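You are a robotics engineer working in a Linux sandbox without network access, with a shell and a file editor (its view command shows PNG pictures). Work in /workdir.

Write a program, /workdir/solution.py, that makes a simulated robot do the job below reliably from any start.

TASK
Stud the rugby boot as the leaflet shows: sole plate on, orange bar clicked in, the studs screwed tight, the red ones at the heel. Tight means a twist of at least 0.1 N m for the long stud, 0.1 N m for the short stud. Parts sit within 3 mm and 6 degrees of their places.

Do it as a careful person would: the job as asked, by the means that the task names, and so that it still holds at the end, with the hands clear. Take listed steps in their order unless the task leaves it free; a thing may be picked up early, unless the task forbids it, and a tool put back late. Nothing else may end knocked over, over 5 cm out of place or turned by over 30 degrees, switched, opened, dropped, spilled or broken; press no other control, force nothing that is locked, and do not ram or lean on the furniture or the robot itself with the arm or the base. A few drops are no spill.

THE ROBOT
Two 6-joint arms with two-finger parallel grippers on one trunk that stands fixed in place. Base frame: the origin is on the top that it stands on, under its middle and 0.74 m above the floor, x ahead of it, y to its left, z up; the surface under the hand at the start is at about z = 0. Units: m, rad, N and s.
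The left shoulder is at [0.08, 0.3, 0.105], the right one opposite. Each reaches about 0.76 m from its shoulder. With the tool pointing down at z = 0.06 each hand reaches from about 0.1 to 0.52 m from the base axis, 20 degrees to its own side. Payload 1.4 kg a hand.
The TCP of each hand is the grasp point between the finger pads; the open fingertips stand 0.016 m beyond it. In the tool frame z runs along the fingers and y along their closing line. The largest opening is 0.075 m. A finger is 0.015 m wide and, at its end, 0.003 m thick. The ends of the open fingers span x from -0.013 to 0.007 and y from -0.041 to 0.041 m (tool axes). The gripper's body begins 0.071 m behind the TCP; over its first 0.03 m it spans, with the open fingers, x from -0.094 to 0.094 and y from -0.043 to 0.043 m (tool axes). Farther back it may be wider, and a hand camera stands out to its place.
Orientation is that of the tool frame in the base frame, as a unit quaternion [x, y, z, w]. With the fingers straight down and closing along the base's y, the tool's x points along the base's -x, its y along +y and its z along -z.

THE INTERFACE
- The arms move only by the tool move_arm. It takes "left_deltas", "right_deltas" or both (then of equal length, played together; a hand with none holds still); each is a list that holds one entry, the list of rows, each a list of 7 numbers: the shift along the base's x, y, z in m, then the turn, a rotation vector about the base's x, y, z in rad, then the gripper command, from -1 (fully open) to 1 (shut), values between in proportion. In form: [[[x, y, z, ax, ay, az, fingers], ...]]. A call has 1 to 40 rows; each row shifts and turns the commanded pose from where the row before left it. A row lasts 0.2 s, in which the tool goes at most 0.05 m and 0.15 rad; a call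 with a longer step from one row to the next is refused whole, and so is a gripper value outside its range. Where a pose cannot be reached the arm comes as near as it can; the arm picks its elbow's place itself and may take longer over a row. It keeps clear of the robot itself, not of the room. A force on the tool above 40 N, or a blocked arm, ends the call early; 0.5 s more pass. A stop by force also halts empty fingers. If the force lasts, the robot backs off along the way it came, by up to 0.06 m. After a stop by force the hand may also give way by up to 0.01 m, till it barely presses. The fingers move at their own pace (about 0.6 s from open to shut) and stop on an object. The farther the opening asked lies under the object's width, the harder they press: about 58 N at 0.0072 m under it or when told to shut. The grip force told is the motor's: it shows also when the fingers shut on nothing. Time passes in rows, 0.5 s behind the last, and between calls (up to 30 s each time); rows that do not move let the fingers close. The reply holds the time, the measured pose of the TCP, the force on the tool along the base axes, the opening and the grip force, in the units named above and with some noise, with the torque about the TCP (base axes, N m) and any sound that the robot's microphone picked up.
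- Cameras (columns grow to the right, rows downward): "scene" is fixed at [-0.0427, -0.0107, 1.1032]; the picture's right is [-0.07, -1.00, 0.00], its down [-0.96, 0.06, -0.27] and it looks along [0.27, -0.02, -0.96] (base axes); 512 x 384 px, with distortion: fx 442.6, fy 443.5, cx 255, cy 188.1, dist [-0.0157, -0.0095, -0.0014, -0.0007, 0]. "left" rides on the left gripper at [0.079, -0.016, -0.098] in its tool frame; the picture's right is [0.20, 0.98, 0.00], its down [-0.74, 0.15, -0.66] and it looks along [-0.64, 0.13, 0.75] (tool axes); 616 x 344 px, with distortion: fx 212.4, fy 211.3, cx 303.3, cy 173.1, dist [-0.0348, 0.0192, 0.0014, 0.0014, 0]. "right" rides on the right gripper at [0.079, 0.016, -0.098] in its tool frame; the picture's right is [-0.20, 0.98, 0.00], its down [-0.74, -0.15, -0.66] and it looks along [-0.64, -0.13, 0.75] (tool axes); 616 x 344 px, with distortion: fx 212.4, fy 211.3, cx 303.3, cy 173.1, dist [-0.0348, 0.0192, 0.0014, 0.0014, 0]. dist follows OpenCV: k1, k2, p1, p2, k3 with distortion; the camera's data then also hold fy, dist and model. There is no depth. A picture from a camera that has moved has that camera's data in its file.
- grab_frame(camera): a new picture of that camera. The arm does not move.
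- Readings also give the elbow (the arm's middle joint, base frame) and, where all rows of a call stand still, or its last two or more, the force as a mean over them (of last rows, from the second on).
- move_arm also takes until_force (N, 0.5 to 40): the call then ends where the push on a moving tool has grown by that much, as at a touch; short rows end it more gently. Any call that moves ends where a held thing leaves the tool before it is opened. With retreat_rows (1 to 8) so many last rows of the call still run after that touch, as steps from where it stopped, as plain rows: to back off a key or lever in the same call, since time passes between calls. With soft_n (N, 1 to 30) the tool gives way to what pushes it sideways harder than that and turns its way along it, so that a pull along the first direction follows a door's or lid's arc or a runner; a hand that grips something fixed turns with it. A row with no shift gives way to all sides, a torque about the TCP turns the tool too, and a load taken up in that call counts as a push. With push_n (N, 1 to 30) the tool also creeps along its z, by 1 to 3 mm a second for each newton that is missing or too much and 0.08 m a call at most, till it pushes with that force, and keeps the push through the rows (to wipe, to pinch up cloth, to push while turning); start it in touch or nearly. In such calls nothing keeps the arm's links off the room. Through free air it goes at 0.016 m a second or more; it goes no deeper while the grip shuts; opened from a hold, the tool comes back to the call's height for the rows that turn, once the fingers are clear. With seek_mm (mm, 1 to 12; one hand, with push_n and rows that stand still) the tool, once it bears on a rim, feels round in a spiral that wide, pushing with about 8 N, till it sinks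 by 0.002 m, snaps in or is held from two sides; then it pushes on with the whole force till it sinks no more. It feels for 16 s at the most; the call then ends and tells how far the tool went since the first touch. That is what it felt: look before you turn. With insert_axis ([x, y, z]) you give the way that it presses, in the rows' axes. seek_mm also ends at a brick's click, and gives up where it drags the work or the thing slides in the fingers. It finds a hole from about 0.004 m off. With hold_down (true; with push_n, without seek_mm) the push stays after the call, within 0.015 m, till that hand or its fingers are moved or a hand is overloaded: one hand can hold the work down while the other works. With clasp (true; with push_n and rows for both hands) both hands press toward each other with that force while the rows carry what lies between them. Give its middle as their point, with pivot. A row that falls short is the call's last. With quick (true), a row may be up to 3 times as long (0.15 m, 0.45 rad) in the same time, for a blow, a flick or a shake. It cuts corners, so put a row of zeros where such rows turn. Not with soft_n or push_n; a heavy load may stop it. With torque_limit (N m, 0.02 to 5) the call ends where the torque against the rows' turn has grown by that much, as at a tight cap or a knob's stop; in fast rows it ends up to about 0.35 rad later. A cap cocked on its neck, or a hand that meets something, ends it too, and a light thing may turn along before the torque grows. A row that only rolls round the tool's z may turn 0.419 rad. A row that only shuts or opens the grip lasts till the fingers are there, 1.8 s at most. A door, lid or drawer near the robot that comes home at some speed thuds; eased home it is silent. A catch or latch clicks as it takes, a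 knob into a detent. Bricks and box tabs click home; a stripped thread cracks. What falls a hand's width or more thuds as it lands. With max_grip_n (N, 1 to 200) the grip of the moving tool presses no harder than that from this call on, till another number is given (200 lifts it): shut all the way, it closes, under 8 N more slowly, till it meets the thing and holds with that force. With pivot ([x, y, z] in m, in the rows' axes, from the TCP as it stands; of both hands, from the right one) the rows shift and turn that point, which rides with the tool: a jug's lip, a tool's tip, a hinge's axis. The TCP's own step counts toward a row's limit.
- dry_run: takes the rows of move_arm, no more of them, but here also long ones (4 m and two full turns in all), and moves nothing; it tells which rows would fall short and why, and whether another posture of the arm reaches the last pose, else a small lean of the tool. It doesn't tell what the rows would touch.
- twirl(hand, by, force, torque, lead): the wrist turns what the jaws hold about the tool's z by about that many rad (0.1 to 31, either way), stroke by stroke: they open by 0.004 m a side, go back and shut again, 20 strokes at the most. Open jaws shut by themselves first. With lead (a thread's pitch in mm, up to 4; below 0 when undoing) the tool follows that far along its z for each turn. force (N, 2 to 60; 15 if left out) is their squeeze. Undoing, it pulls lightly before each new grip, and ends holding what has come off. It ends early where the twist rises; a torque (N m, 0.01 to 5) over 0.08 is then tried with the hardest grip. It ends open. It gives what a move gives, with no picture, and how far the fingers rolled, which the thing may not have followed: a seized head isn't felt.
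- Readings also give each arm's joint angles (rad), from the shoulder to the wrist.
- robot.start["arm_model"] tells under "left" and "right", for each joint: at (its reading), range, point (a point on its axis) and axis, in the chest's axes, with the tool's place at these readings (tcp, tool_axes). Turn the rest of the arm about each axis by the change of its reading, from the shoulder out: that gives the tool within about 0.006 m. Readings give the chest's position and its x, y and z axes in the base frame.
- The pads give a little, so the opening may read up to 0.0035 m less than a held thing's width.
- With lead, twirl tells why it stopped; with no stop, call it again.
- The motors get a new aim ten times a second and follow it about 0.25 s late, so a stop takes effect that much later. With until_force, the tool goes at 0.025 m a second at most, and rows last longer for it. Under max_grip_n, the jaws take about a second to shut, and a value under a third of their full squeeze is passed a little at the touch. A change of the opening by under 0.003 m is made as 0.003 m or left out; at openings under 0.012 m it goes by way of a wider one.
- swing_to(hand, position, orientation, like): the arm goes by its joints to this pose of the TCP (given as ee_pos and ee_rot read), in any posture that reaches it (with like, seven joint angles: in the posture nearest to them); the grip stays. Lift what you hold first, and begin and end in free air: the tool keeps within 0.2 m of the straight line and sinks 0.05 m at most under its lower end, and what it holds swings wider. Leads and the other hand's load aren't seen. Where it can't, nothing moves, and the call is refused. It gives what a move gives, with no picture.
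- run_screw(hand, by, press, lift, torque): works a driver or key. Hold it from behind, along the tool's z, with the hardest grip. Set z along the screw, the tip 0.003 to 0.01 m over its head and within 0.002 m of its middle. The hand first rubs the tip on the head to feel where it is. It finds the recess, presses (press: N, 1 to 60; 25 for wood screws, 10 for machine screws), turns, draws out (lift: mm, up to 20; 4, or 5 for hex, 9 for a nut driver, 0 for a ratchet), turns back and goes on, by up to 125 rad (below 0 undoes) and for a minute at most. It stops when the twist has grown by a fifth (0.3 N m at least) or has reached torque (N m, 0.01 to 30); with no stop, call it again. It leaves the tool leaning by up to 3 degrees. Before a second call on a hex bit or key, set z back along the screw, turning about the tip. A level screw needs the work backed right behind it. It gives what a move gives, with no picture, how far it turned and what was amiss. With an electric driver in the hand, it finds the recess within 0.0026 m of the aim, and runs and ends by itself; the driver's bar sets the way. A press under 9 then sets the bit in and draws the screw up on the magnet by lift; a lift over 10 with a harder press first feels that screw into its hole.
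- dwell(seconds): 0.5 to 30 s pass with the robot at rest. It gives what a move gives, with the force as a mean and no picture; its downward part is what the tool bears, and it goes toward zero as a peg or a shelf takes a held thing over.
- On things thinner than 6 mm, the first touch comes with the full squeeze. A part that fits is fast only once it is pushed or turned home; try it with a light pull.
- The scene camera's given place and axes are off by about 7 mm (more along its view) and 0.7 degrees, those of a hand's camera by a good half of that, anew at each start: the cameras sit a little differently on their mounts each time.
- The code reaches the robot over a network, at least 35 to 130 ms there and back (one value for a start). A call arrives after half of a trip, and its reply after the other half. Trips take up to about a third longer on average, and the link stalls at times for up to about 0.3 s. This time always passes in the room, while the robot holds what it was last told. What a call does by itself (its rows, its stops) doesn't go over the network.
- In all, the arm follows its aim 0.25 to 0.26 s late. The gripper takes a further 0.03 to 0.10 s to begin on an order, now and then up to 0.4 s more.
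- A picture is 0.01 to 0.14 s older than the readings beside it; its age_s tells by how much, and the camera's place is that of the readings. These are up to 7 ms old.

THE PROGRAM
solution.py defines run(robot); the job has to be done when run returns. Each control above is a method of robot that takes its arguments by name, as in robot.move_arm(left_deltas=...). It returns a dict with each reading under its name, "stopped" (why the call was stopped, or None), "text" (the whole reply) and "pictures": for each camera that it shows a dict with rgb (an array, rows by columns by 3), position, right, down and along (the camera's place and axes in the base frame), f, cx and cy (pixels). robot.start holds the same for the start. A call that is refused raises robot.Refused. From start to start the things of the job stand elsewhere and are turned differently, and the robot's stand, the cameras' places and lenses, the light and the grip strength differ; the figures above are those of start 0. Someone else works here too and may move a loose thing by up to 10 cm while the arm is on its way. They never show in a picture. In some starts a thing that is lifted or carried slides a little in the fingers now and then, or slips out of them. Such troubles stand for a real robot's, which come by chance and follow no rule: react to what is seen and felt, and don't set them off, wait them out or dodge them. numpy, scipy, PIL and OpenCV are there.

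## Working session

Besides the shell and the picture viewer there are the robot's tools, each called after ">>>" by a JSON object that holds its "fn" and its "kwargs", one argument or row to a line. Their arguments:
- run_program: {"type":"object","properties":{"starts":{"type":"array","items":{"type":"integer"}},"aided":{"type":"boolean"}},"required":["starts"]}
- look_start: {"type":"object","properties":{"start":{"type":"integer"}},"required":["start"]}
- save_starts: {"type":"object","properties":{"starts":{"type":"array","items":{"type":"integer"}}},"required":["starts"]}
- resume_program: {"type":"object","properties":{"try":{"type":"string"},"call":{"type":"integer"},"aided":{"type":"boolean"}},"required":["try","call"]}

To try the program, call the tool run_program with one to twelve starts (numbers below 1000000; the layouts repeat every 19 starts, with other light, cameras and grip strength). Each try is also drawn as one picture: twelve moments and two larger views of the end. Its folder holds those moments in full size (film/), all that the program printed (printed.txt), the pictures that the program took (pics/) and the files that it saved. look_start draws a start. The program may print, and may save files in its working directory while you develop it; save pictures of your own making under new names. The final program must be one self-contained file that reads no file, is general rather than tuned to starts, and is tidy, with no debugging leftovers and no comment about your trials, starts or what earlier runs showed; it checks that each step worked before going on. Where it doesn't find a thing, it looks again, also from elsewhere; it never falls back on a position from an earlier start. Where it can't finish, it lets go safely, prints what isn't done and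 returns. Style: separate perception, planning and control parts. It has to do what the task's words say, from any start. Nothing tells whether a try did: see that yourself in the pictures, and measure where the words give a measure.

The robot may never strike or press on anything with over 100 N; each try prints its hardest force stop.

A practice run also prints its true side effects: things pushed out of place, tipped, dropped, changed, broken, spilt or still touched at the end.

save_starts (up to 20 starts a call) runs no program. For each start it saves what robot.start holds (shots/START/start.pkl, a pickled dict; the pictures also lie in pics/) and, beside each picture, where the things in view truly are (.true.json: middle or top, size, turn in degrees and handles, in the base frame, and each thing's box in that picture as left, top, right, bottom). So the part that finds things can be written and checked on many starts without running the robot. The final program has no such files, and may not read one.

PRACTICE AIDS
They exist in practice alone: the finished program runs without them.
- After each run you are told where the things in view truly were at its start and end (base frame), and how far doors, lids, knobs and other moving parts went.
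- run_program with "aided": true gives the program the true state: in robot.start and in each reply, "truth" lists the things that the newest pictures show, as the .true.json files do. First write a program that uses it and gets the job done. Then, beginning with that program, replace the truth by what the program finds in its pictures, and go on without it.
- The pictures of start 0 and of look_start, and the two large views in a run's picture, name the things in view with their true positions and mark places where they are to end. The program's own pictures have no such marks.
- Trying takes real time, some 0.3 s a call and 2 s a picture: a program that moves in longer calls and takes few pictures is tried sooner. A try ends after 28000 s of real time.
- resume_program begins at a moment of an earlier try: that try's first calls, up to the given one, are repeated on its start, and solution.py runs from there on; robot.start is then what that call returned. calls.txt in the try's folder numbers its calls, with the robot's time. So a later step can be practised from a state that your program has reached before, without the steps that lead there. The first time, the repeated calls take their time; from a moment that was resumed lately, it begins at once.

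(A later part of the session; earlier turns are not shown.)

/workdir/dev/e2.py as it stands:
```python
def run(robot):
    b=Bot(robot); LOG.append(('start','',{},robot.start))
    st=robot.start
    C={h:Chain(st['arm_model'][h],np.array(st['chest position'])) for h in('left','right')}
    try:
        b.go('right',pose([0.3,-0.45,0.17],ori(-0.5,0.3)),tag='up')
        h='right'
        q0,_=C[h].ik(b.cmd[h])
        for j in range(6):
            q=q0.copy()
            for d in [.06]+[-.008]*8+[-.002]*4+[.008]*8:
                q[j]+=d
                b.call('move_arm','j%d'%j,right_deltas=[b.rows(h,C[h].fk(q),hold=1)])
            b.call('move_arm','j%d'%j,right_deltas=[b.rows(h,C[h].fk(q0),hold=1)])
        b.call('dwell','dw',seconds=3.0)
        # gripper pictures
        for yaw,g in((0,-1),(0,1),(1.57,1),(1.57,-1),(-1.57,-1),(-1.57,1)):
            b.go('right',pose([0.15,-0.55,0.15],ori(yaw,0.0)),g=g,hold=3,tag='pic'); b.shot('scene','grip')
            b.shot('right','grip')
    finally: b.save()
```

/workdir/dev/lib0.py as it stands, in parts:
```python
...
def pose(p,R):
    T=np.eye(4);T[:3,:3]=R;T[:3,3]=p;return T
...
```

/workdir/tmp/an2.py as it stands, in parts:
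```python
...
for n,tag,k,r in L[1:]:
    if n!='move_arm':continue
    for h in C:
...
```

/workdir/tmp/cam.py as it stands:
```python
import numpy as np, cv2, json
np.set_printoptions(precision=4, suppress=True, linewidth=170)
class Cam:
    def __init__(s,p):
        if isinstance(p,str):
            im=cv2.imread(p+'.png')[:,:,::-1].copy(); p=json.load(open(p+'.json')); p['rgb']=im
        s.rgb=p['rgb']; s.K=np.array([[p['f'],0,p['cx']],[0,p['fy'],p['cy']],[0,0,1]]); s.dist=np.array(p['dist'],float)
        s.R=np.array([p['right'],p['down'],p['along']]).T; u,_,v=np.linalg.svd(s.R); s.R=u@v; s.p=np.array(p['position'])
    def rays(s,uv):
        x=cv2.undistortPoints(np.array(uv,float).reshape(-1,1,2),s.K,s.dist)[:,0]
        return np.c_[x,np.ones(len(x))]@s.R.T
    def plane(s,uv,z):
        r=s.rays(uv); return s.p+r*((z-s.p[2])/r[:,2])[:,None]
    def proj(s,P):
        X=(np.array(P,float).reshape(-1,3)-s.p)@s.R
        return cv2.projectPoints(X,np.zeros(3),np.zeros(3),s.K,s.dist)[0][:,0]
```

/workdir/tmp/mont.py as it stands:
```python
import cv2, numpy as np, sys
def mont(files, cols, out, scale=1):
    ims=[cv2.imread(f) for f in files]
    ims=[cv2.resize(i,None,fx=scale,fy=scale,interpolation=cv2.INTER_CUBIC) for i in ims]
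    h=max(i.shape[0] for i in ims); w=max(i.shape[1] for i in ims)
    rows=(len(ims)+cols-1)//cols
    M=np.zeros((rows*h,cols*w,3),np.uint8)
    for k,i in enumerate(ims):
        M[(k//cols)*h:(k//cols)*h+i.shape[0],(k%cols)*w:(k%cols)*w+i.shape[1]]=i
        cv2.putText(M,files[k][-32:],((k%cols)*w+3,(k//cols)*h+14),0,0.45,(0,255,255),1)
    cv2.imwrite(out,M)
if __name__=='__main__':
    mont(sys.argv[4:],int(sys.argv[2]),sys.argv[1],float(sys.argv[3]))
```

View /workdir/tmp/a.png

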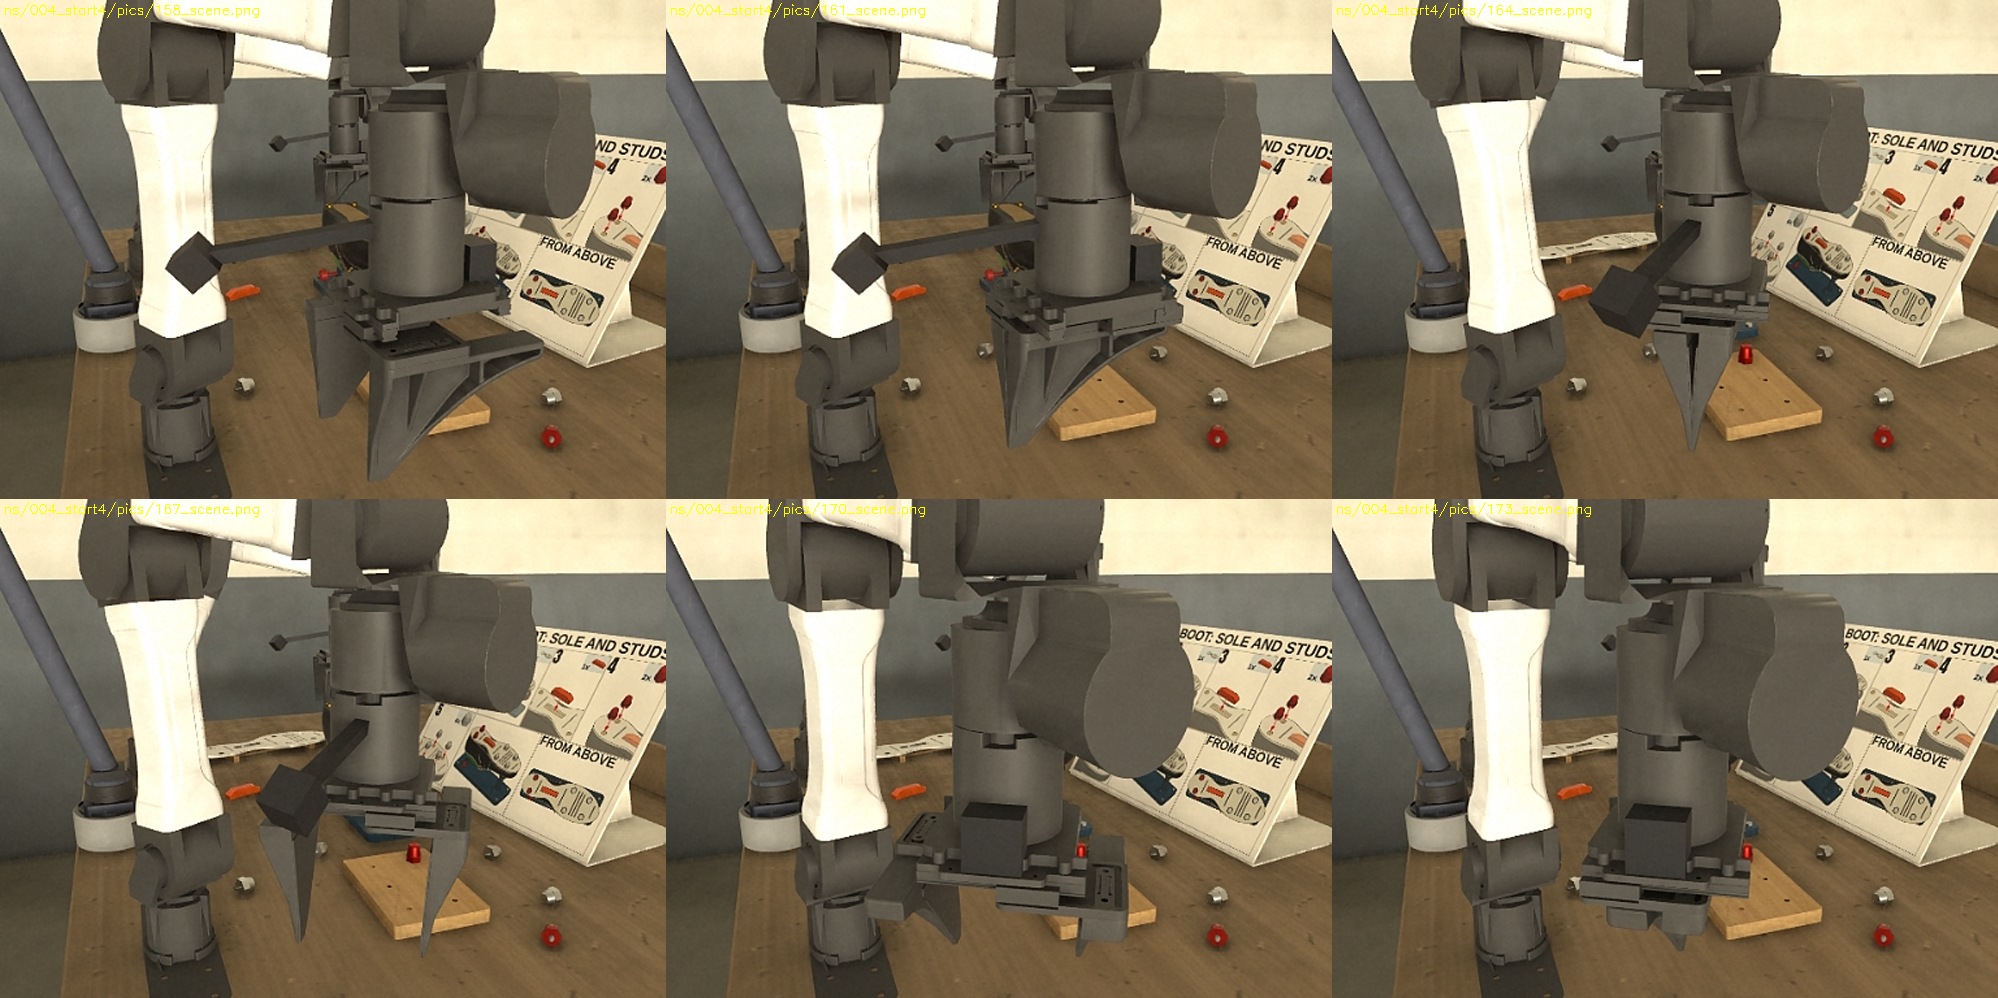

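```bash
cd /workdir; cat > tmp/an3.py <<'E'
import sys; sys.path.insert(0,'tmp'); sys.path.insert(0,'dev')
from cam import *; from lib0 import *
L=pickle.load(open('runs/004_start4/log.pkl','rb'))
T=lambda r,h:pose(r[h+'_ee_pos'],Rot.from_quat(r[h+'_ee_rot']).as_matrix())
out=[]
for n,tag,k,r in L:
    if n=='move_arm': M=T(r,'right')
    if tag=='grip' and k['camera']=='scene': out.append((M,Cam(r['pictures']['scene'])))
def ortho(M,c,ax,off):
    u,v=np.meshgrid(np.arange(-0.16,0.13,0.0003),np.arange(-0.27,0.03,0.0003))
    P=np.zeros(u.shape+(3,));P[...,ax]=u;P[...,2]=v;P[...,1-ax]=off
    uv=c.proj(P.reshape(-1,3)@M[:3,:3].T+M[:3,3]).reshape(u.shape+(2,)).astype(np.float32)
    I=cv2.remap(c.rgb[:,:,::-1].copy(),uv[...,0],uv[...,1],cv2.INTER_CUBIC)
    for a in range(-16,13,2):
        x=int((a*0.01+0.16)/0.0003);cv2.line(I,(x,0),(x,I.shape[0]),(0,255,255) if a==0 else (0,150,150),1);cv2.putText(I,str(a),(x,12),0,0.45,(0,0,255),1)
    for a in range(-26,3,2):
        y=int((a*0.01+0.27)/0.0003);cv2.line(I,(0,y),(I.shape[1],y),(0,255,255) if a==0 else (0,150,150),1);cv2.putText(I,str(a),(0,y),0,0.45,(0,0,255),1)
    return I
cv2.imwrite('tmp/a.png',np.hstack([ortho(*out[1],0,0),ortho(*out[3],1,0.0)]))
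E
python3 tmp/an3.py
```

```text
(no output)
```

View /workdir/tmp/a.png

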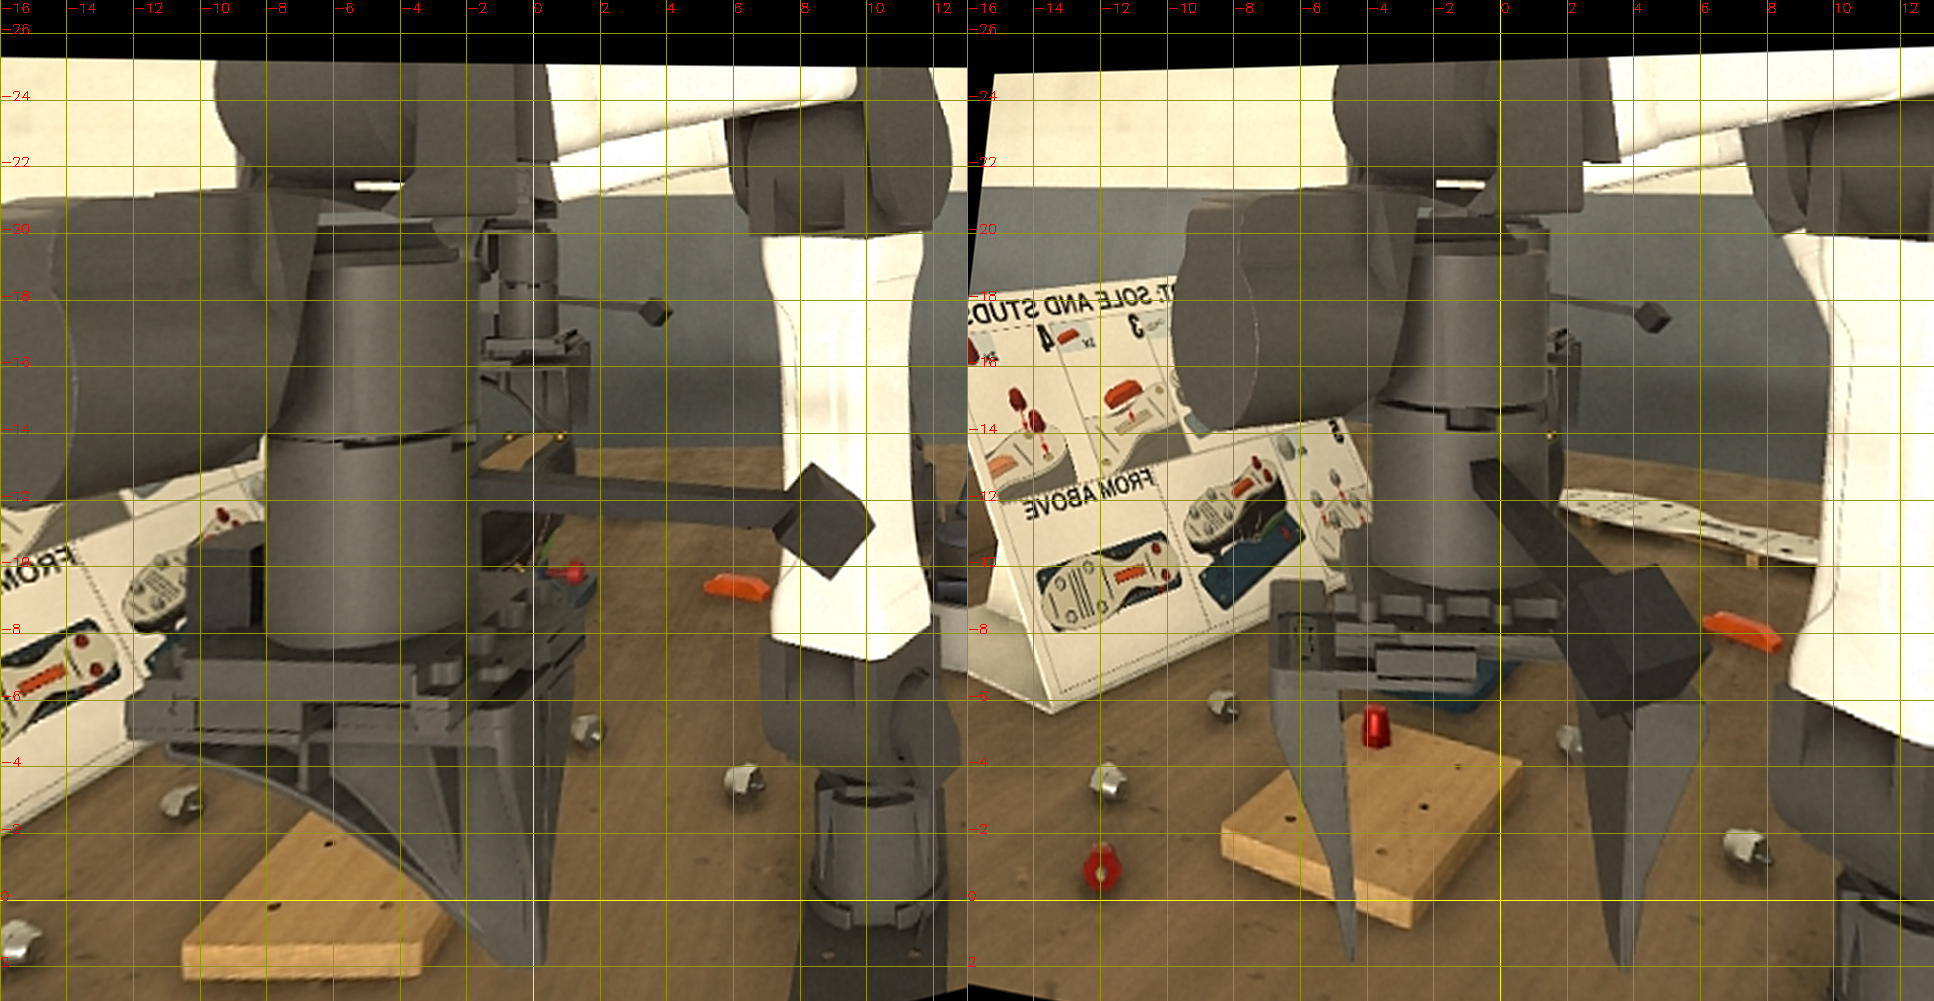

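```bash
cd /workdir
cat > dev/p0_geom.py <<'E'
import cv2
import numpy as np
from scipy.optimize import least_squares
from scipy.spatial.transform import Rotation

# ======================================================================================
# Geometry
# ======================================================================================

X, Y, Z = np.eye(3)
HANDS = ("left", "right")


def rot(vector):
    return Rotation.from_rotvec(vector).as_matrix()


def rotvec(matrix):
    return Rotation.from_matrix(matrix).as_rotvec()


def pose(position=(0, 0, 0), rotation=np.eye(3)):
    T = np.eye(4)
    T[:3, :3], T[:3, 3] = rotation, position
    return T


def twist(vector):
    """The pose made of a shift (first three numbers) and a rotation vector (last three)."""
    return pose(vector[:3], rot(vector[3:6]))


def flat_pose(x, y, yaw, z=0.0):
    return pose((x, y, z), rot(yaw * Z))


def inv(T):
    return pose(-T[:3, :3].T @ T[:3, 3], T[:3, :3].T)


def apply(T, points):
    return np.asarray(points, float) @ T[:3, :3].T + T[:3, 3]


def shifted(T, shift):
    return pose(T[:3, 3] + shift, T[:3, :3])


def turned(T, vector, centre):
    R = rot(vector)
    return pose(centre + R @ (T[:3, 3] - centre), R @ T[:3, :3])


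def heading(vector):
    return float(np.arctan2(vector[1], vector[0]))


def direction(angle):
    return np.array([np.cos(angle), np.sin(angle), 0.0])


def wrap(angle, period=2 * np.pi):
    return (angle + period / 2) % period - period / 2


def norm(vector):
    return np.linalg.norm(vector, axis=-1)


def tool_axes(yaw, lean=0.0):
    """Tool pointing down with its camera facing `yaw`; a positive lean lowers the camera."""
    return rot(yaw * Z) @ rot(-lean * Y) @ np.diag([-1.0, 1.0, -1.0])


def spin(axis, angles):
    """Rotation matrices about one base axis (0, 1 or 2) for an array of angles."""
    i, j = (axis + 1) % 3, (axis + 2) % 3
    R = np.zeros(np.shape(angles) + (3, 3))
    R[..., axis, axis] = 1
    R[..., i, i] = R[..., j, j] = np.cos(angles)
    R[..., j, i] = np.sin(angles)
    R[..., i, j] = -np.sin(angles)
    return R


class Chain:
    """One arm as its motors see it. Joint vectors are yaw, three pitches, wrist swing, roll."""

    JOINTS = [0, 1, 3, 4, 5, 6]
    TOOL_DOWN = np.diag([-1.0, 1.0, -1.0])

    def __init__(self, model, chest):
        at = np.array(model["at"])[self.JOINTS]
        point = np.array(model["point"])[self.JOINTS] + chest
        axis = np.array(model["axis"])[self.JOINTS]
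        side = np.sign(axis[0, 2])
        self.sign = np.array([side, 1, 1, 1, -side, -side])
        self.zero = np.array([0, 0, 0, 0, np.pi / 2, 0])
        ends = (np.array(model["range"])[self.JOINTS].T - self.zero) * self.sign
        self.low, self.high = ends.min(0), ends.max(0)
        self.base = np.array([point[0, 0], point[0, 1], point[1, 2]])
        wrist = point[4] + axis[4] * np.dot(point[5] - point[4], axis[4])
        self.shoulder = norm(point[1, :2] - point[0, :2])
        self.upper, self.fore, self.neck = norm(np.diff([*point[1:4], wrist], axis=0))
        self.crank = np.arccos((point[3, 2] - point[2, 2]) / self.fore) - at[1] - at[2]
        self.tcp = np.array(model["tool_axes"]) @ (np.array(model["tcp"]) + chest - wrist) * [1, 0, 1]

    def frames(self, q):
        """Joint points (shoulder, elbow, neck, wrist), the neck's axes and the tool's pose."""
        q = np.asarray(q, float)
        yaw = spin(2, q[..., 0])
        out, pitch = yaw[..., 0], np.cumsum(q[..., 1:4], axis=-1) + [0, self.crank, 0]
        points = [self.base + self.shoulder * out]
        for k, length in enumerate((self.upper, self.fore, self.neck)):
            angle = pitch[..., k, None]
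            points.append(points[-1] + length * (np.sin(angle) * out + np.cos(angle) * Z))
        neck = yaw @ spin(1, pitch[..., 2] - np.pi)
        T = np.zeros(q.shape[:-1] + (4, 4))
        T[..., :3, :3] = neck @ spin(0, q[..., 4]) @ spin(2, q[..., 5]) @ self.TOOL_DOWN
        T[..., :3, 3] = points[-1] + T[..., :3, :3] @ self.tcp
        T[..., 3, 3] = 1
        return np.stack(points, axis=-2), neck, T

    def forward(self, q):
        return self.frames(q)[2]

    def inverse(self, T):
        """Elbow-up joints for tool poses; NaN where the arm is too short."""
        T = np.asarray(T, float)
        wrist = T[..., :3, 3] - T[..., :3, :3] @ self.tcp - self.base
        yaw = np.arctan2(wrist[..., 1], wrist[..., 0])
        R = spin(2, -yaw) @ T[..., :3, :3] @ self.TOOL_DOWN
        swing = -np.arcsin(np.clip(R[..., 1, 2], -1, 1))
        pitch = np.arctan2(R[..., 0, 2], R[..., 2, 2]) + np.pi
        roll = np.arctan2(R[..., 1, 0], R[..., 1, 1])
        r = np.hypot(wrist[..., 0], wrist[..., 1]) - self.shoulder - self.neck * np.sin(pitch)
        h = wrist[..., 2] - self.neck * np.cos(pitch)
        with np.errstate(invalid="ignore"):
            bend = np.arccos((r * r + h * h - self.upper ** 2 - self.fore ** 2) / (2 * self.upper * self.fore))
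        lift = np.arctan2(r, h) - np.arctan2(self.fore * np.sin(bend), self.upper + self.fore * np.cos(bend))
        elbow = bend - self.crank
        return np.stack([yaw, lift, elbow, pitch - lift - elbow, swing, roll], axis=-1)

    def slack(self, q):
        """How far (rad) joint vectors stay from the joints' ends and from the stretched elbow."""
        q = np.asarray(q, float)
        room = np.minimum(np.minimum(q - self.low, self.high - q).min(-1), q[..., 2] + self.crank - 0.15)
        return np.nan_to_num(room, nan=-1.0)

    def axes(self, q):
        """Each joint's axis and a point on it, with the tool's pose."""
        points, neck, T = self.frames(q)
        across = neck[..., 1]
        axis = np.stack([np.broadcast_to(Z, across.shape), across, across, across, neck[..., 0], -T[..., :3, 2]], -2)
        foot = np.broadcast_to(self.base, across.shape)[..., None, :]
        return axis, np.concatenate([foot, points, points[..., 3:, :]], axis=-2), T

    def jacobian(self, q):
        axis, point, T = self.axes(q)
        return np.vstack([np.cross(axis, T[:3, 3] - point).T, axis.T])

E
python3 - <<'E'
import pickle,sys
exec(open('/workdir/dev/p0_geom.py').read())
np.set_printoptions(precision=4, suppress=True, linewidth=170)
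L=pickle.load(open('/workdir/runs/003_start0/log.pkl','rb'))
for s in (0,7,16):
  st=pickle.load(open(f'/workdir/shots/{s}/start.pkl','rb'))
  for h in HANDS:
    c=Chain(st['arm_model'][h],np.array(st['chest position'])); print(c.base,c.shoulder,c.upper,c.fore,c.neck,c.crank,c.tcp)
print(c.low,c.high)
st=L[0][3]
for h in HANDS:
    c=Chain(st['arm_model'][h],np.array(st['chest position']))
    E=[]
    for n,t,k,r in L:
        if n=='move_arm':
            T=pose(r[h+'_ee_pos'],Rotation.from_quat(r[h+'_ee_rot']).as_matrix())
            q=(np.array(r[h+'_joint angles'])[c.JOINTS]-c.zero)*c.sign
            E.append(c.inverse(T)-q)
    print(np.mean(E,0)*1000,np.std(E,0)*1000)
E
```

```text
[0.06   0.3    0.1048] 0.020000999975001255 0.2640333691032253 0.25222824980560765 0.07406583392157336 -0.2404346673195641 [0.044  0.     0.1663]
[ 0.06   -0.3     0.1048] 0.020000999975001255 0.2640560735904403 0.2522179018230069 0.07400135917996148 -0.24010918572534212 [0.044  0.     0.1663]
[0.06   0.2999 0.1051] 0.020000999975001255 0.26405972809196027 0.2521415872084572 0.07403721720096566 -0.24011305360838398 [ 0.044  -0.      0.1663]
[ 0.06   -0.3001  0.1051] 0.020000999975001255 0.26402291567210595 0.2522749690318086 0.07397840466086383 -0.23990505136215567 [ 0.044  -0.      0.1663]
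[0.0599 0.3    0.1051] 0.020000999975001255 0.26402266948123976 0.2522596678028416 0.07402410663224561 -0.23991878567742453 [0.044  0.     0.1662]
[ 0.0599 -0.3     0.1051] 0.02001124683771604 0.264047135943566 0.25230142686873575 0.07396735523277893 -0.24019741834076536 [ 0.0441 -0.      0.1663]
[-2.5831 -1.5359  0.0349 -1.5359 -1.5359 -2.0595] [3.0194 2.0595 3.0543 1.5359 1.5359 2.0595]
[-0.3258  0.2277 -0.7172  1.0982  0.3087 -0.7902] [0.5704 1.1642 1.3954 1.2927 1.0152 0.8298]
[-0.3994  0.5066 -1.6886  1.2245  0.6513  0.1665] [0.6574 0.9182 1.2168 1.138  0.9736 0.8466]
```

```bash
cd /workdir; cat > dev/p1_plan.py <<'E'
# ======================================================================================
# Planning: room model and paths
# ======================================================================================

FULL_OPENING = 0.075
FINGER_TIP = 0.016                    # fingertips lie this far beyond the TCP
# Balls (x, y, z, radius) in the tool frame; a finger's y counts from its pad.
FINGER_BALLS = np.array([
    (0.001, 0.002, 0.013, 0.003), (-0.004, 0.002, 0.013, 0.003), (0.002, 0.002, 0.003, 0.004),
    (-0.012, 0.002, 0.005, 0.004), (-0.021, 0.003, -0.004, 0.005), (0.001, 0.004, -0.010, 0.006),
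    (-0.031, 0.004, -0.016, 0.006), (-0.001, 0.007, -0.025, 0.008), (-0.044, 0.006, -0.029, 0.008),
    (-0.003, 0.010, -0.045, 0.012), (-0.064, 0.009, -0.046, 0.010), (-0.092, 0.011, -0.062, 0.012),
    (-0.020, 0.008, -0.032, 0.011), (-0.035, 0.011, -0.052, 0.014)])
BODY_BALLS = np.array(
    [(x, y, -0.073, 0.016) for x in (-0.088, -0.06, -0.03, -0.004) for y in (-0.034, 0, 0.034)]
    + [(-0.044, 0, z, 0.035) for z in (-0.105, -0.14, -0.175)] + [(-0.09, 0, -0.098, 0.02)])


class Box:
    def __init__(self, T, low, high):
        low, high = np.array(low, float), np.array(high, float)
        self.T, self.half = T @ pose((low + high) / 2), (high - low) / 2

    def distance(self, points):
        d = np.abs((points - self.T[:3, 3]) @ self.T[:3, :3]) - self.half
        return norm(np.maximum(d, 0)) + np.minimum(d.max(-1), 0)


class Balls:
    def __init__(self, centres, radii):
        self.centres, self.radii = np.reshape(centres, (-1, 3)), np.asarray(radii, float)

    def distance(self, points):
        flat = points.reshape(-1, 3)
        square = (flat ** 2).sum(1)[:, None] - 2 * flat @ self.centres.T + (self.centres ** 2).sum(1)
        return (np.sqrt(np.maximum(square, 0)) - self.radii).min(1).reshape(points.shape[:-1])


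class Shape:
    """The arm as a set of balls, with its fingers at some opening and with what it carries."""

    def __init__(self, chain, lens, opening, load=()):
        self.chain = chain
        finger = FINGER_BALLS + (0, opening / 2, 0, 0)
        camera = [(lens[0] + 0.008, 1.1 * lens[1], lens[2] - 0.012, 0.018),
                  (0.05, 0.7 * lens[1], -0.117, 0.012), (0.02, 0.4 * lens[1], -0.12, 0.012)]
        self.tool = np.vstack([finger, finger * (1, -1, 1, 1), camera, BODY_BALLS, np.reshape(load, (-1, 4))])
        self.radii = np.r_[self.tool[:, 3], [0.04] * 3, [0.04] * 6, [0.045] * 5]
        self.hand = len(self.tool) + 3

    def balls(self, q):
        points, neck, T = self.chain.frames(q)
        shoulder, elbow, knuckle, wrist = (points[:, k, None] for k in range(4))
        tool = self.tool[:, :3] @ T[:, :3, :3].transpose(0, 2, 1) + T[:, None, :3, 3]
        motor = wrist + np.array([0.035, 0.07])[:, None] * neck[:, None, :, 0]
        up = np.cross(knuckle - elbow, neck[:, None, :, 1]) / self.chain.fore
        share = np.linspace(0, 1, 6)[:, None]
        fore = elbow + share * (knuckle - elbow) + 0.055 * np.minimum(4 * share, 1 - share) * up
        upper = shoulder + share[1:] * (elbow - shoulder)
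        return np.concatenate([tool, motor, knuckle, fore, upper], axis=1)

    def clearance(self, q, obstacles, table=True, skip=0):
        """Least gap for each joint vector; the first `skip` balls of each finger are left out."""
        q = np.atleast_2d(q)
        balls = self.balls(q)
        gap = balls[..., 2].copy() if table else np.ones(balls.shape[:2])
        for obstacle in obstacles:
            gap = np.minimum(gap, obstacle.distance(balls))
        gap -= self.radii
        gap[:, :skip] = gap[:, len(FINGER_BALLS):len(FINGER_BALLS) + skip] = 1.0
        hand, foot = balls[:, :self.hand], self.chain.base * (1, 1, 0)
        elbow = self.chain.frames(q)[0][:, 1, None]
        for a, b in ((foot, self.chain.base), (self.chain.base, elbow)):
            share = np.clip(((hand - a) * (b - a)).sum(-1) / ((b - a) ** 2).sum(-1), 0, 1)
            own = norm(hand - a - share[..., None] * (b - a)) - 0.055 - self.radii[:self.hand]
            gap[:, :self.hand] = np.minimum(gap[:, :self.hand], own)
        return gap.min(1)


JOINT_WEIGHT = np.array([0.4, 0.4, 0.35, 0.25, 0.17, 0.1])      # tool travel (m) for one rad


def joint_line(a, b, step=0.012):
    count = max(1, int(np.ceil(norm((b - a) * JOINT_WEIGHT) / step)))
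    return a + (b - a) * np.arange(1, count + 1)[:, None] / count


def find_path(shape, start, goal, obstacles, margin=0.02):
    """Corner points of a free joint path (RRT-Connect, then shortened), or None."""
    chain, rng = shape.chain, np.random.default_rng(0)
    ends = np.array([start, goal])
    room = shape.clearance(ends, obstacles) - 0.002

    def free(a, b):
        line = joint_line(a, b)
        needed = (room + 0.25 * norm((line[:, None] - ends) * JOINT_WEIGHT)).min(1)
        ok = shape.clearance(line, obstacles) >= np.minimum(needed, margin)
        return len(line) if ok.all() else int(np.argmin(ok)), line

    def joined(a, b):
        count, line = free(a, b)
        return count == len(line)

    def grow(tree, target):
        near = int(np.argmin(norm((np.array([q for q, _ in tree]) - target) * JOINT_WEIGHT)))
        count, line = free(tree[near][0], target)
        if count:
            tree.append((line[count - 1] if count == len(line) else line[(count - 1) * 2 // 3], near))
        return count > 0, count == len(line)

    def branch(tree):
        nodes, k = [], len(tree) - 1
        while k is not None:
            nodes.append(tree[k][0])
            k = tree[k][1]
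        return nodes

    if joined(start, goal):
        return [goal]
    trees = [[(start, None)], [(goal, None)]]
    for attempt in range(1200):
        spread = np.array([0.2, 0.4, 0.4, 0.4, 0.3, 0.3]) * min(0.5 + attempt / 100, 2)
        sample = start + rng.random() * (goal - start) + rng.normal(size=6) * spread - [0, 0.15, 0.15, 0, 0, 0]
        sample = np.clip(sample, np.maximum(chain.low + 0.04, [-9, -0.9, 0.45, -9, -1.2, -9]),
                         np.minimum(chain.high - 0.04, [9, 9, 9, 9, 1.2, 9]))
        first, second = trees[attempt % 2], trees[1 - attempt % 2]
        if grow(first, sample)[0] and grow(second, first[-1][0])[1]:
            path = branch(trees[0])[::-1] + branch(trees[1])[1:]
            break
    else:
        return None
    for _ in range(40):
        if len(path) < 3:
            break
        i, j = np.sort(rng.choice(len(path) - 1, 2, replace=False))
        a, b = (path[k] + rng.random() * (path[k + 1] - path[k]) for k in (i, j))
        if joined(a, b):
            path = path[:i + 1] + [a, b] + path[j + 1:]
    corners, k = [], 0
    while k < len(path) - 1:
        k = next((j for j in range(len(path) - 1, k + 1, -1) if joined(path[k], path[j])), k + 1)
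        corners.append(path[k])
    return corners

E
cat > dev/e3.py <<'E'
import pickle,time
np.set_printoptions(precision=4, suppress=True, linewidth=160)
LOG=[]
class A:
    def __init__(s,robot,h):
        s.r=robot;s.h=h;st=robot.start
        s.chain=Chain(st['arm_model'][h],np.array(st['chest position']))
        s.read(st); s.cmd=s.T.copy(); s.g=-1.
        p=st['pictures'][h]; s.mount=inv(s.T)@pose(p['position'],np.array([p['right'],p['down'],p['along']]).T)
    def read(s,r):
        s.T=pose(r[s.h+'_ee_pos'],Rotation.from_quat(r[s.h+'_ee_rot']).as_matrix()); s.q=s.chain.inverse(s.T); s.last=r
    def shape(s,load=()): return Shape(s.chain,s.mount[:3,3],(1-s.g)/2*0.075,load)
    def call(s,name,tag='',**k):
        r=getattr(s.r,name)(**k); LOG.append((name,tag,k,r))
        if 'clock' in r: s.read(r)
        return r
    def poses(s,Ts,hold=0,tag='',**k):
        rows=[]
        for T in Ts:
            d=T[:3,3]-s.cmd[:3,3]; w=rotvec(T[:3,:3]@s.cmd[:3,:3].T); n=int(max(1,np.ceil(norm(d)/0.045),np.ceil(norm(w)/0.14)))
            rows+=[[float(v) for v in np.r_[d/n,w/n,s.g]]]*n; s.cmd=T.copy()
        rows+=[[0.]*6+[float(s.g)]]*hold
        for i in range(0,len(rows),40):
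            r=s.call('move_arm',tag,**{s.h+'_deltas':[rows[i:i+40]]},**k)
            if r['stopped']: print('stopped',tag,r['stopped']);break
        return r
    def travel(s,q,obs,hold=1,load=()):
        q0=s.chain.inverse(s.cmd)
        path=find_path(s.shape(load),q0,q,obs)
        if path is None: print('no path'); return False
        Ts=[]
        for c in path:
            Ts+=list(s.chain.forward(joint_line(q0,c,0.025))); q0=c
        s.poses(Ts,hold,'travel'); return True
    def shot(s,tag=''): return s.call('grab_frame',tag,camera=s.h)
def things(r,name): return [t for t in r['truth'] if t['name']==name]
def room(st,boot):
    obs=[Box(boot,(-0.16,-0.06,0.04),(0.16,0.06,0.15)),Box(boot,(-0.15,-0.09,0),(0.15,0.06,0.08)),Box(pose(),(-0.1,-0.06,0),(0.07,0.06,1))]
    for t in st['truth']:
        T=flat_pose(*t['centre'][:2],np.radians(t['yaw'])); sx,sy,sz=t['size']
        if t['name']=='leaflet':
            obs.append(Box(T@pose((0,-0.0965,0),rot(-0.47*X)),(-0.21,0,0),(0.21,0.1,0.3)))
        else: obs.append(Box(T,(-sx/2,-sy/2,0),(sx/2,sy/2,t['foot_top_z'][1])))
    return obs
E
cat > dev/e3run.py <<'E'
def run(robot):
    st=robot.start; LOG.append(('start','',{},st)); t0=time.time()
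    arms={h:A(robot,h) for h in HANDS}
    obs=room(st,flat_pose(0.372,0.005,-np.pi/2))
    rng=np.random.default_rng(1)
    try:
        park={h:arms[h].chain.inverse(pose((0.25,s*0.48,0.15),tool_axes(s*0.7,0.2))) for h,s in(('left',1),('right',-1))}
        for h in HANDS:
            arms[h].g=1.; arms[h].travel(park[h],obs)
        for h,o in (HANDS,HANDS[::-1]):
            a=arms[h]; sh=a.shape(); so=arms[o].shape()
            ob=obs+[Balls(so.balls(arms[o].q[None])[0],so.radii)]
            tg=[(np.array([0.372,0.005,0.145]),0.14,0.3,22)]
            tg.append((np.array(things(st,'sole plate' if h=='left' else 'stud holder')[0]['centre']),0.13,0.3,22))
            for P,d0,d1,n in tg:
                q=rng.uniform([-1.5,-0.6,0.45,-0.3,-1.0,-2],[1.5,1.2,2.6,1.5,1.0,2],(150000,6))
                C=a.chain.forward(q)@a.mount
                v=np.einsum('nij,ni->nj',C[:,:3,:3],P-C[:,:3,3]); d=norm(v)
                ok=(v[:,2]>0)&(abs(v[:,0]/v[:,2])<0.6)&(abs(v[:,1]/v[:,2]+0.35)<0.2)&(d>d0)&(d<d1)&((C[:,2,3]-P[2])/d>0.65)
                q=q[ok]; q=q[sh.clearance(q,ob)>0.03][:n]; print(h,len(q))
                q=list(q)
                while q:
                    k=int(np.argmin([norm((x-a.q)*JOINT_WEIGHT) for x in q])); x=q.pop(k)
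                    if a.travel(x,ob):
                        a.shot('boot' if P[2]>0.1 else 'other')
                        if abs(a.q-x).max()>0.04: print('dev',a.q-x,a.last['text'][-200:])
            a.travel(park[h],ob)
    finally:
        pickle.dump(LOG,open('log.pkl','wb')); print('real',time.time()-t0)
E
cat dev/p0_geom.py dev/p1_plan.py dev/e3.py dev/e3run.py > solution.py
```

```text
(no output)
```

>>> {"fn": "run_program", "kwargs": {
  "starts": [0],
  "aided": true
}}

```text
start 0: the program ran to its end; ended at 266 s after 180 calls; force stops 0; side effects: none; picture: runs/005_start0/film.png
truly, at the start (base frame, m): sole plate middle [0.509, 0.336, 0.015], turned -9.0 degrees; torsion bar middle [0.256, 0.108, 0.007], turned 61.0 degrees; long stud middle [0.43, -0.173, 0.009], turned 2.0 degrees; long stud middle [0.293, -0.332, 0.022], turned -90.0 degrees; short stud middle [0.152, -0.091, 0.009], turned -133.0 degrees; short stud middle [0.154, -0.168, 0.009], turned -71.0 degrees; short stud middle [0.428, -0.287, 0.009], turned 61.0 degrees; short stud middle [0.482, -0.372, 0.009], turned -43.0 degrees; stud holder middle [0.32, -0.28, 0.008], turned -90.0 degrees; sole plate rest middle [0.51, 0.34, 0.006], turned -9.0 degrees; leaflet middle [0.616, -0.069, 0.133], turned -104.0 degrees
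truly, at the end (base frame, m): sole plate middle [0.509, 0.336, 0.015], turned -9.0 degrees; torsion bar middle [0.256, 0.108, 0.007], turned 61.0 degrees; long stud middle [0.43, -0.173, 0.009], turned 2.0 degrees; long stud middle [0.293, -0.332, 0.022], turned -90.0 degrees; short stud middle [0.152, -0.091, 0.009], turned -133.0 degrees; short stud middle [0.154, -0.168, 0.009], turned -71.0 degrees; short stud middle [0.428, -0.287, 0.009], turned 61.0 degrees; short stud middle [0.482, -0.372, 0.009], turned -43.0 degrees; stud holder middle [0.32, -0.28, 0.008], turned -90.0 degrees; sole plate rest middle [0.51, 0.34, 0.006], turned -9.0 degrees
left 22
left 22
right 22
right 22
real 215.73918461799622
```

```bash
cd /workdir; python3 tmp/mont.py tmp/a.png 4 0.75 $(ls runs/005_start0/pics/*t.png | tail -88 | awk 'NR%4==1')
```

```text
(no output)
```

View /workdir/tmp/a.png

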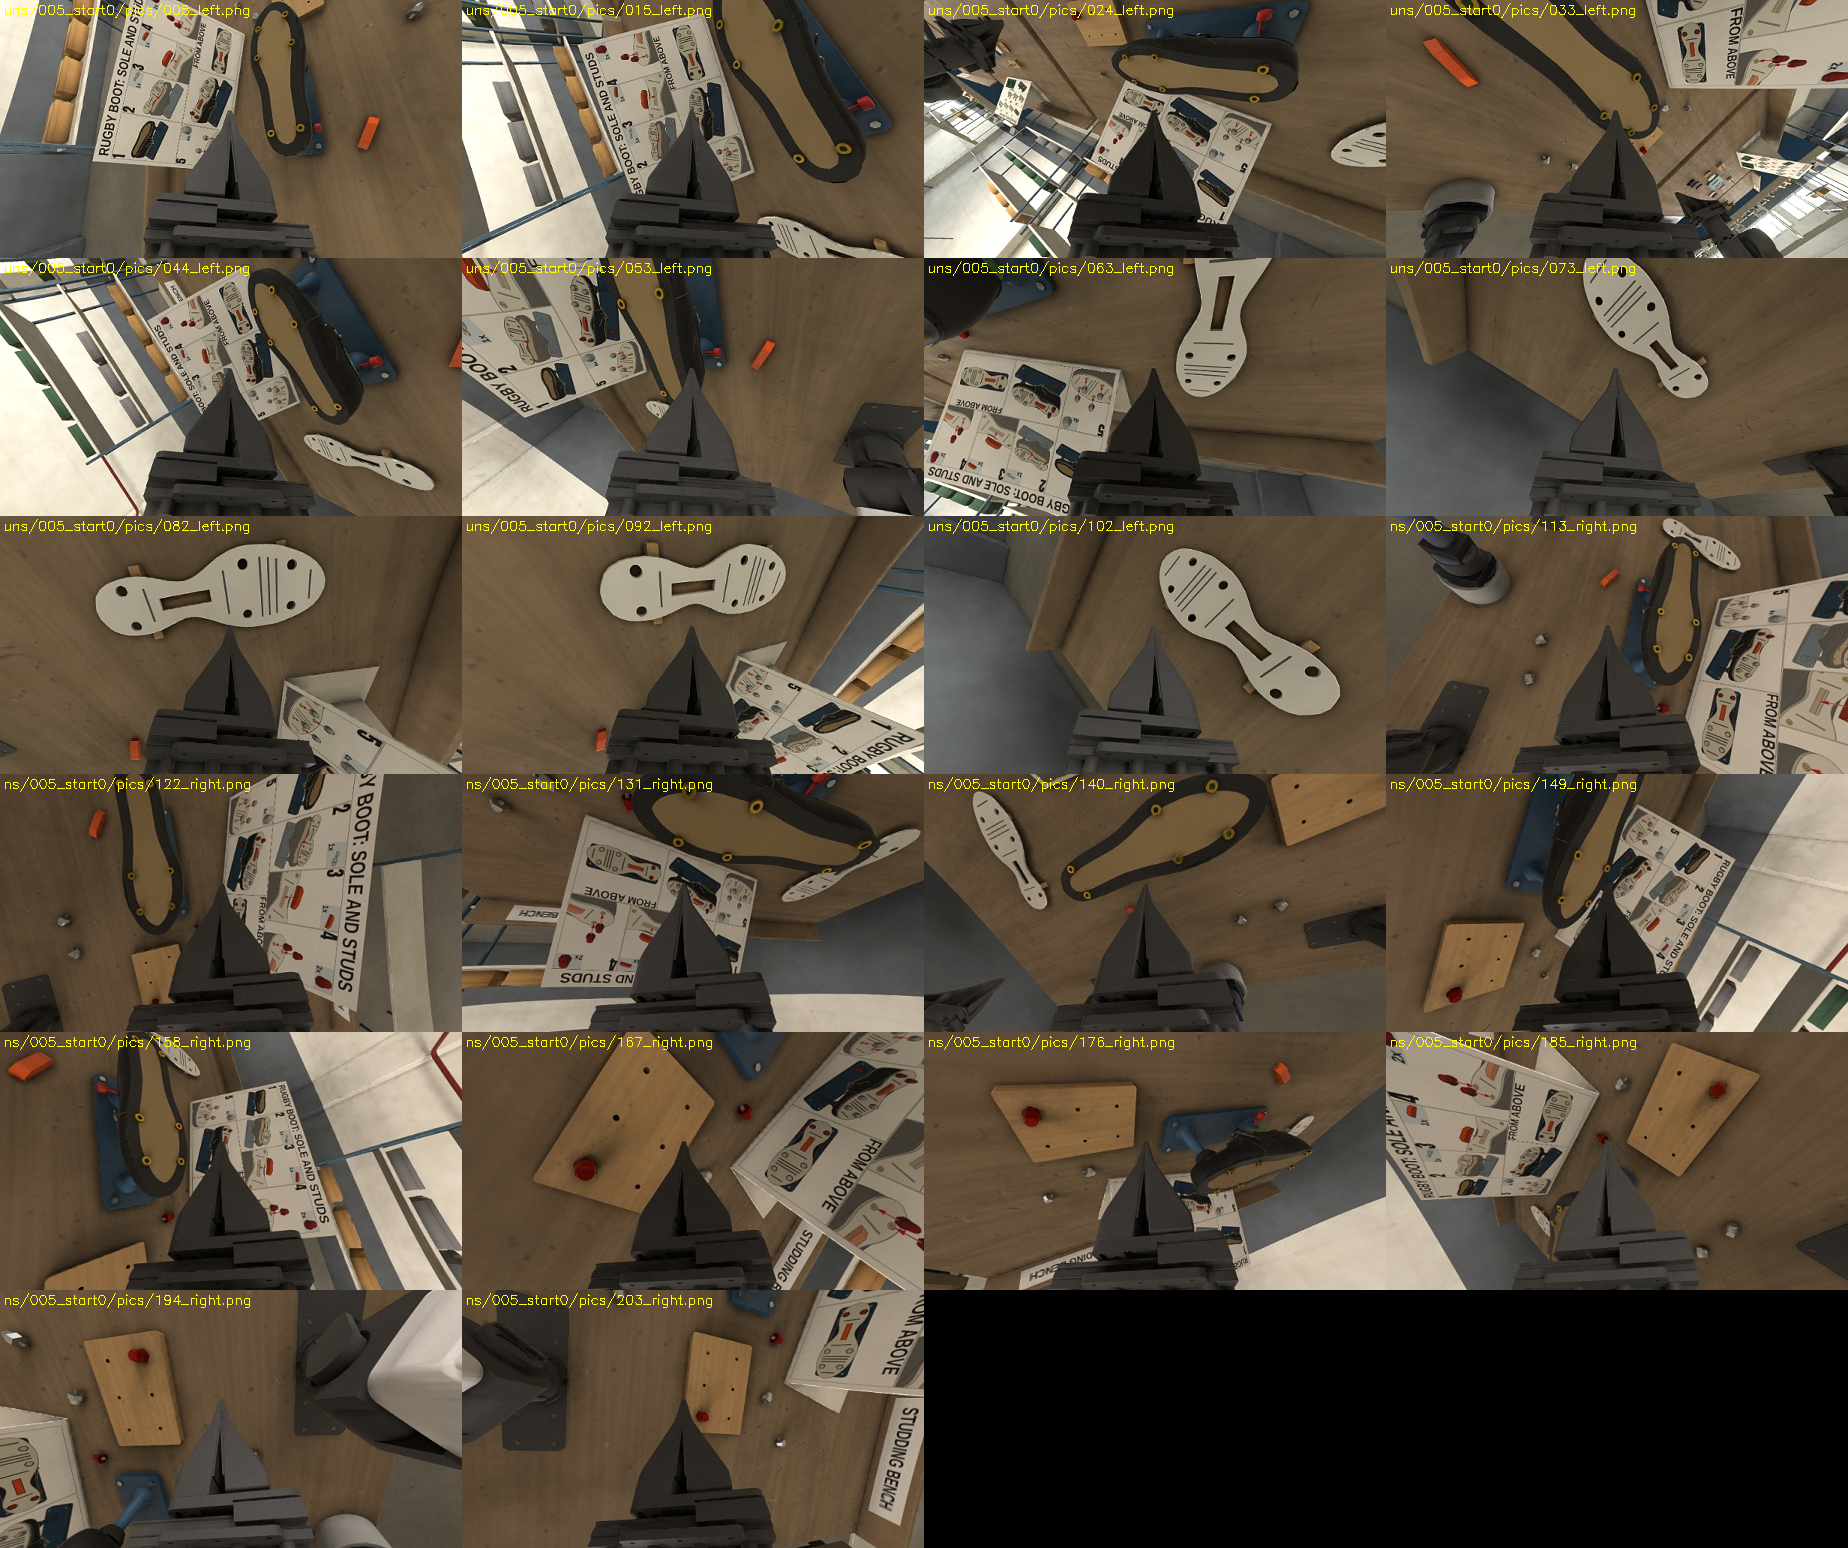

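```bash
cd /workdir; cat > tmp/common.py <<'E'
import pickle,sys,glob,os
exec(open('/workdir/dev/p0_geom.py').read())
np.set_printoptions(precision=4, suppress=True, linewidth=170)
class Cam:
    def __init__(s,p):
        s.rgb=p['rgb']; s.K=np.array([[p['f'],0,p['cx']],[0,p['fy'],p['cy']],[0,0,1]]); s.dist=np.array(p['dist'],float)
        R=np.array([p['right'],p['down'],p['along']]).T; u,_,v=np.linalg.svd(R); s.T=pose(p['position'],u@v)
    def projc(s,Xc):
        z=np.maximum(Xc[...,2],1e-3);x=Xc[...,0]/z;y=Xc[...,1]/z;r2=np.minimum(x*x+y*y,4);k1,k2,p1,p2,k3=s.dist
        f=1+k1*r2+k2*r2*r2
        return np.stack([s.K[0,0]*(x*f+2*p1*x*y+p2*(r2+2*x*x))+s.K[0,2],s.K[1,1]*(y*f+p1*(r2+2*y*y)+2*p2*x*y)+s.K[1,2]],-1)
    def ortho(s,M,xs,ys,img=None,z=0):
        """M object->camera"""
        u,v=np.meshgrid(xs,ys);P=np.stack([u,v,0*u+z],-1)
        uv=s.projc(apply(M,P)).astype(np.float32)
        return cv2.remap(s.rgb if img is None else img,uv[...,0],uv[...,1],cv2.INTER_CUBIC)
def views(run):
    L=pickle.load(open(f'/workdir/runs/{run}/log.pkl','rb')); out=[]
    for n,tag,k,r in L:
        if 'clock' in r: last=r
        if n=='grab_frame':
            h=k['camera'];c=Cam(r['pictures'][h]);c.h=h;c.tag=tag;c.last=last
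            if h!='scene': c.tool=pose(last[h+'_ee_pos'],Rotation.from_quat(last[h+'_ee_rot']).as_matrix())
            out.append(c)
    return L,out
def save(f,I): cv2.imwrite(f,np.ascontiguousarray(np.clip(I,0,255).astype(np.uint8)[...,::-1]) if I.ndim==3 else I)
def grid(ims,cols):
    h=max(i.shape[0] for i in ims);w=max(i.shape[1] for i in ims);M=np.zeros((h*((len(ims)+cols-1)//cols),w*cols,3),np.uint8)
    for k,i in enumerate(ims): M[k//cols*h:k//cols*h+i.shape[0],k%cols*w:k%cols*w+i.shape[1]]=i
    return M
E
python3 - <<'E'
exec(open('/workdir/tmp/common.py').read())
L,V=views('005_start0')
xs=np.arange(-0.17,0.17,0.0005);ys=np.arange(0.07,-0.07,-0.0005)
ims=[]
for i in (0,4,7,44,52,56): ims.append(V[i].ortho(inv(V[i].T)@flat_pose(0.372,0.0,-np.pi/2,0.146),xs,ys))
for i in (32,36,40): ims.append(V[i].ortho(inv(V[i].T)@flat_pose(0.509,0.336,np.radians(-9),0.017),xs,ys))
for i in (68,76,80): ims.append(V[i].ortho(inv(V[i].T)@flat_pose(0.32,-0.28,np.radians(-90),0.015),xs,ys))
save('/workdir/tmp/a.png',grid(ims,3))
for h in HANDS:
    M=np.array([inv(c.tool)@c.T for c in V if c.h==h]); print(M.mean(0),M.std(0).max())
E
```

```text
[[ 0.202  -0.7385 -0.6433  0.0787]
 [ 0.9794  0.152   0.133  -0.0162]
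 [-0.0004 -0.6569  0.754  -0.0976]
 [ 0.      0.      0.      1.    ]] 0.0015097160981809932
[[-0.2037 -0.7384 -0.6429  0.0786]
 [ 0.979  -0.1543 -0.133   0.0162]
 [-0.001  -0.6565  0.7543 -0.0978]
 [ 0.      0.      0.      1.    ]] 0.0015133869252459953
```

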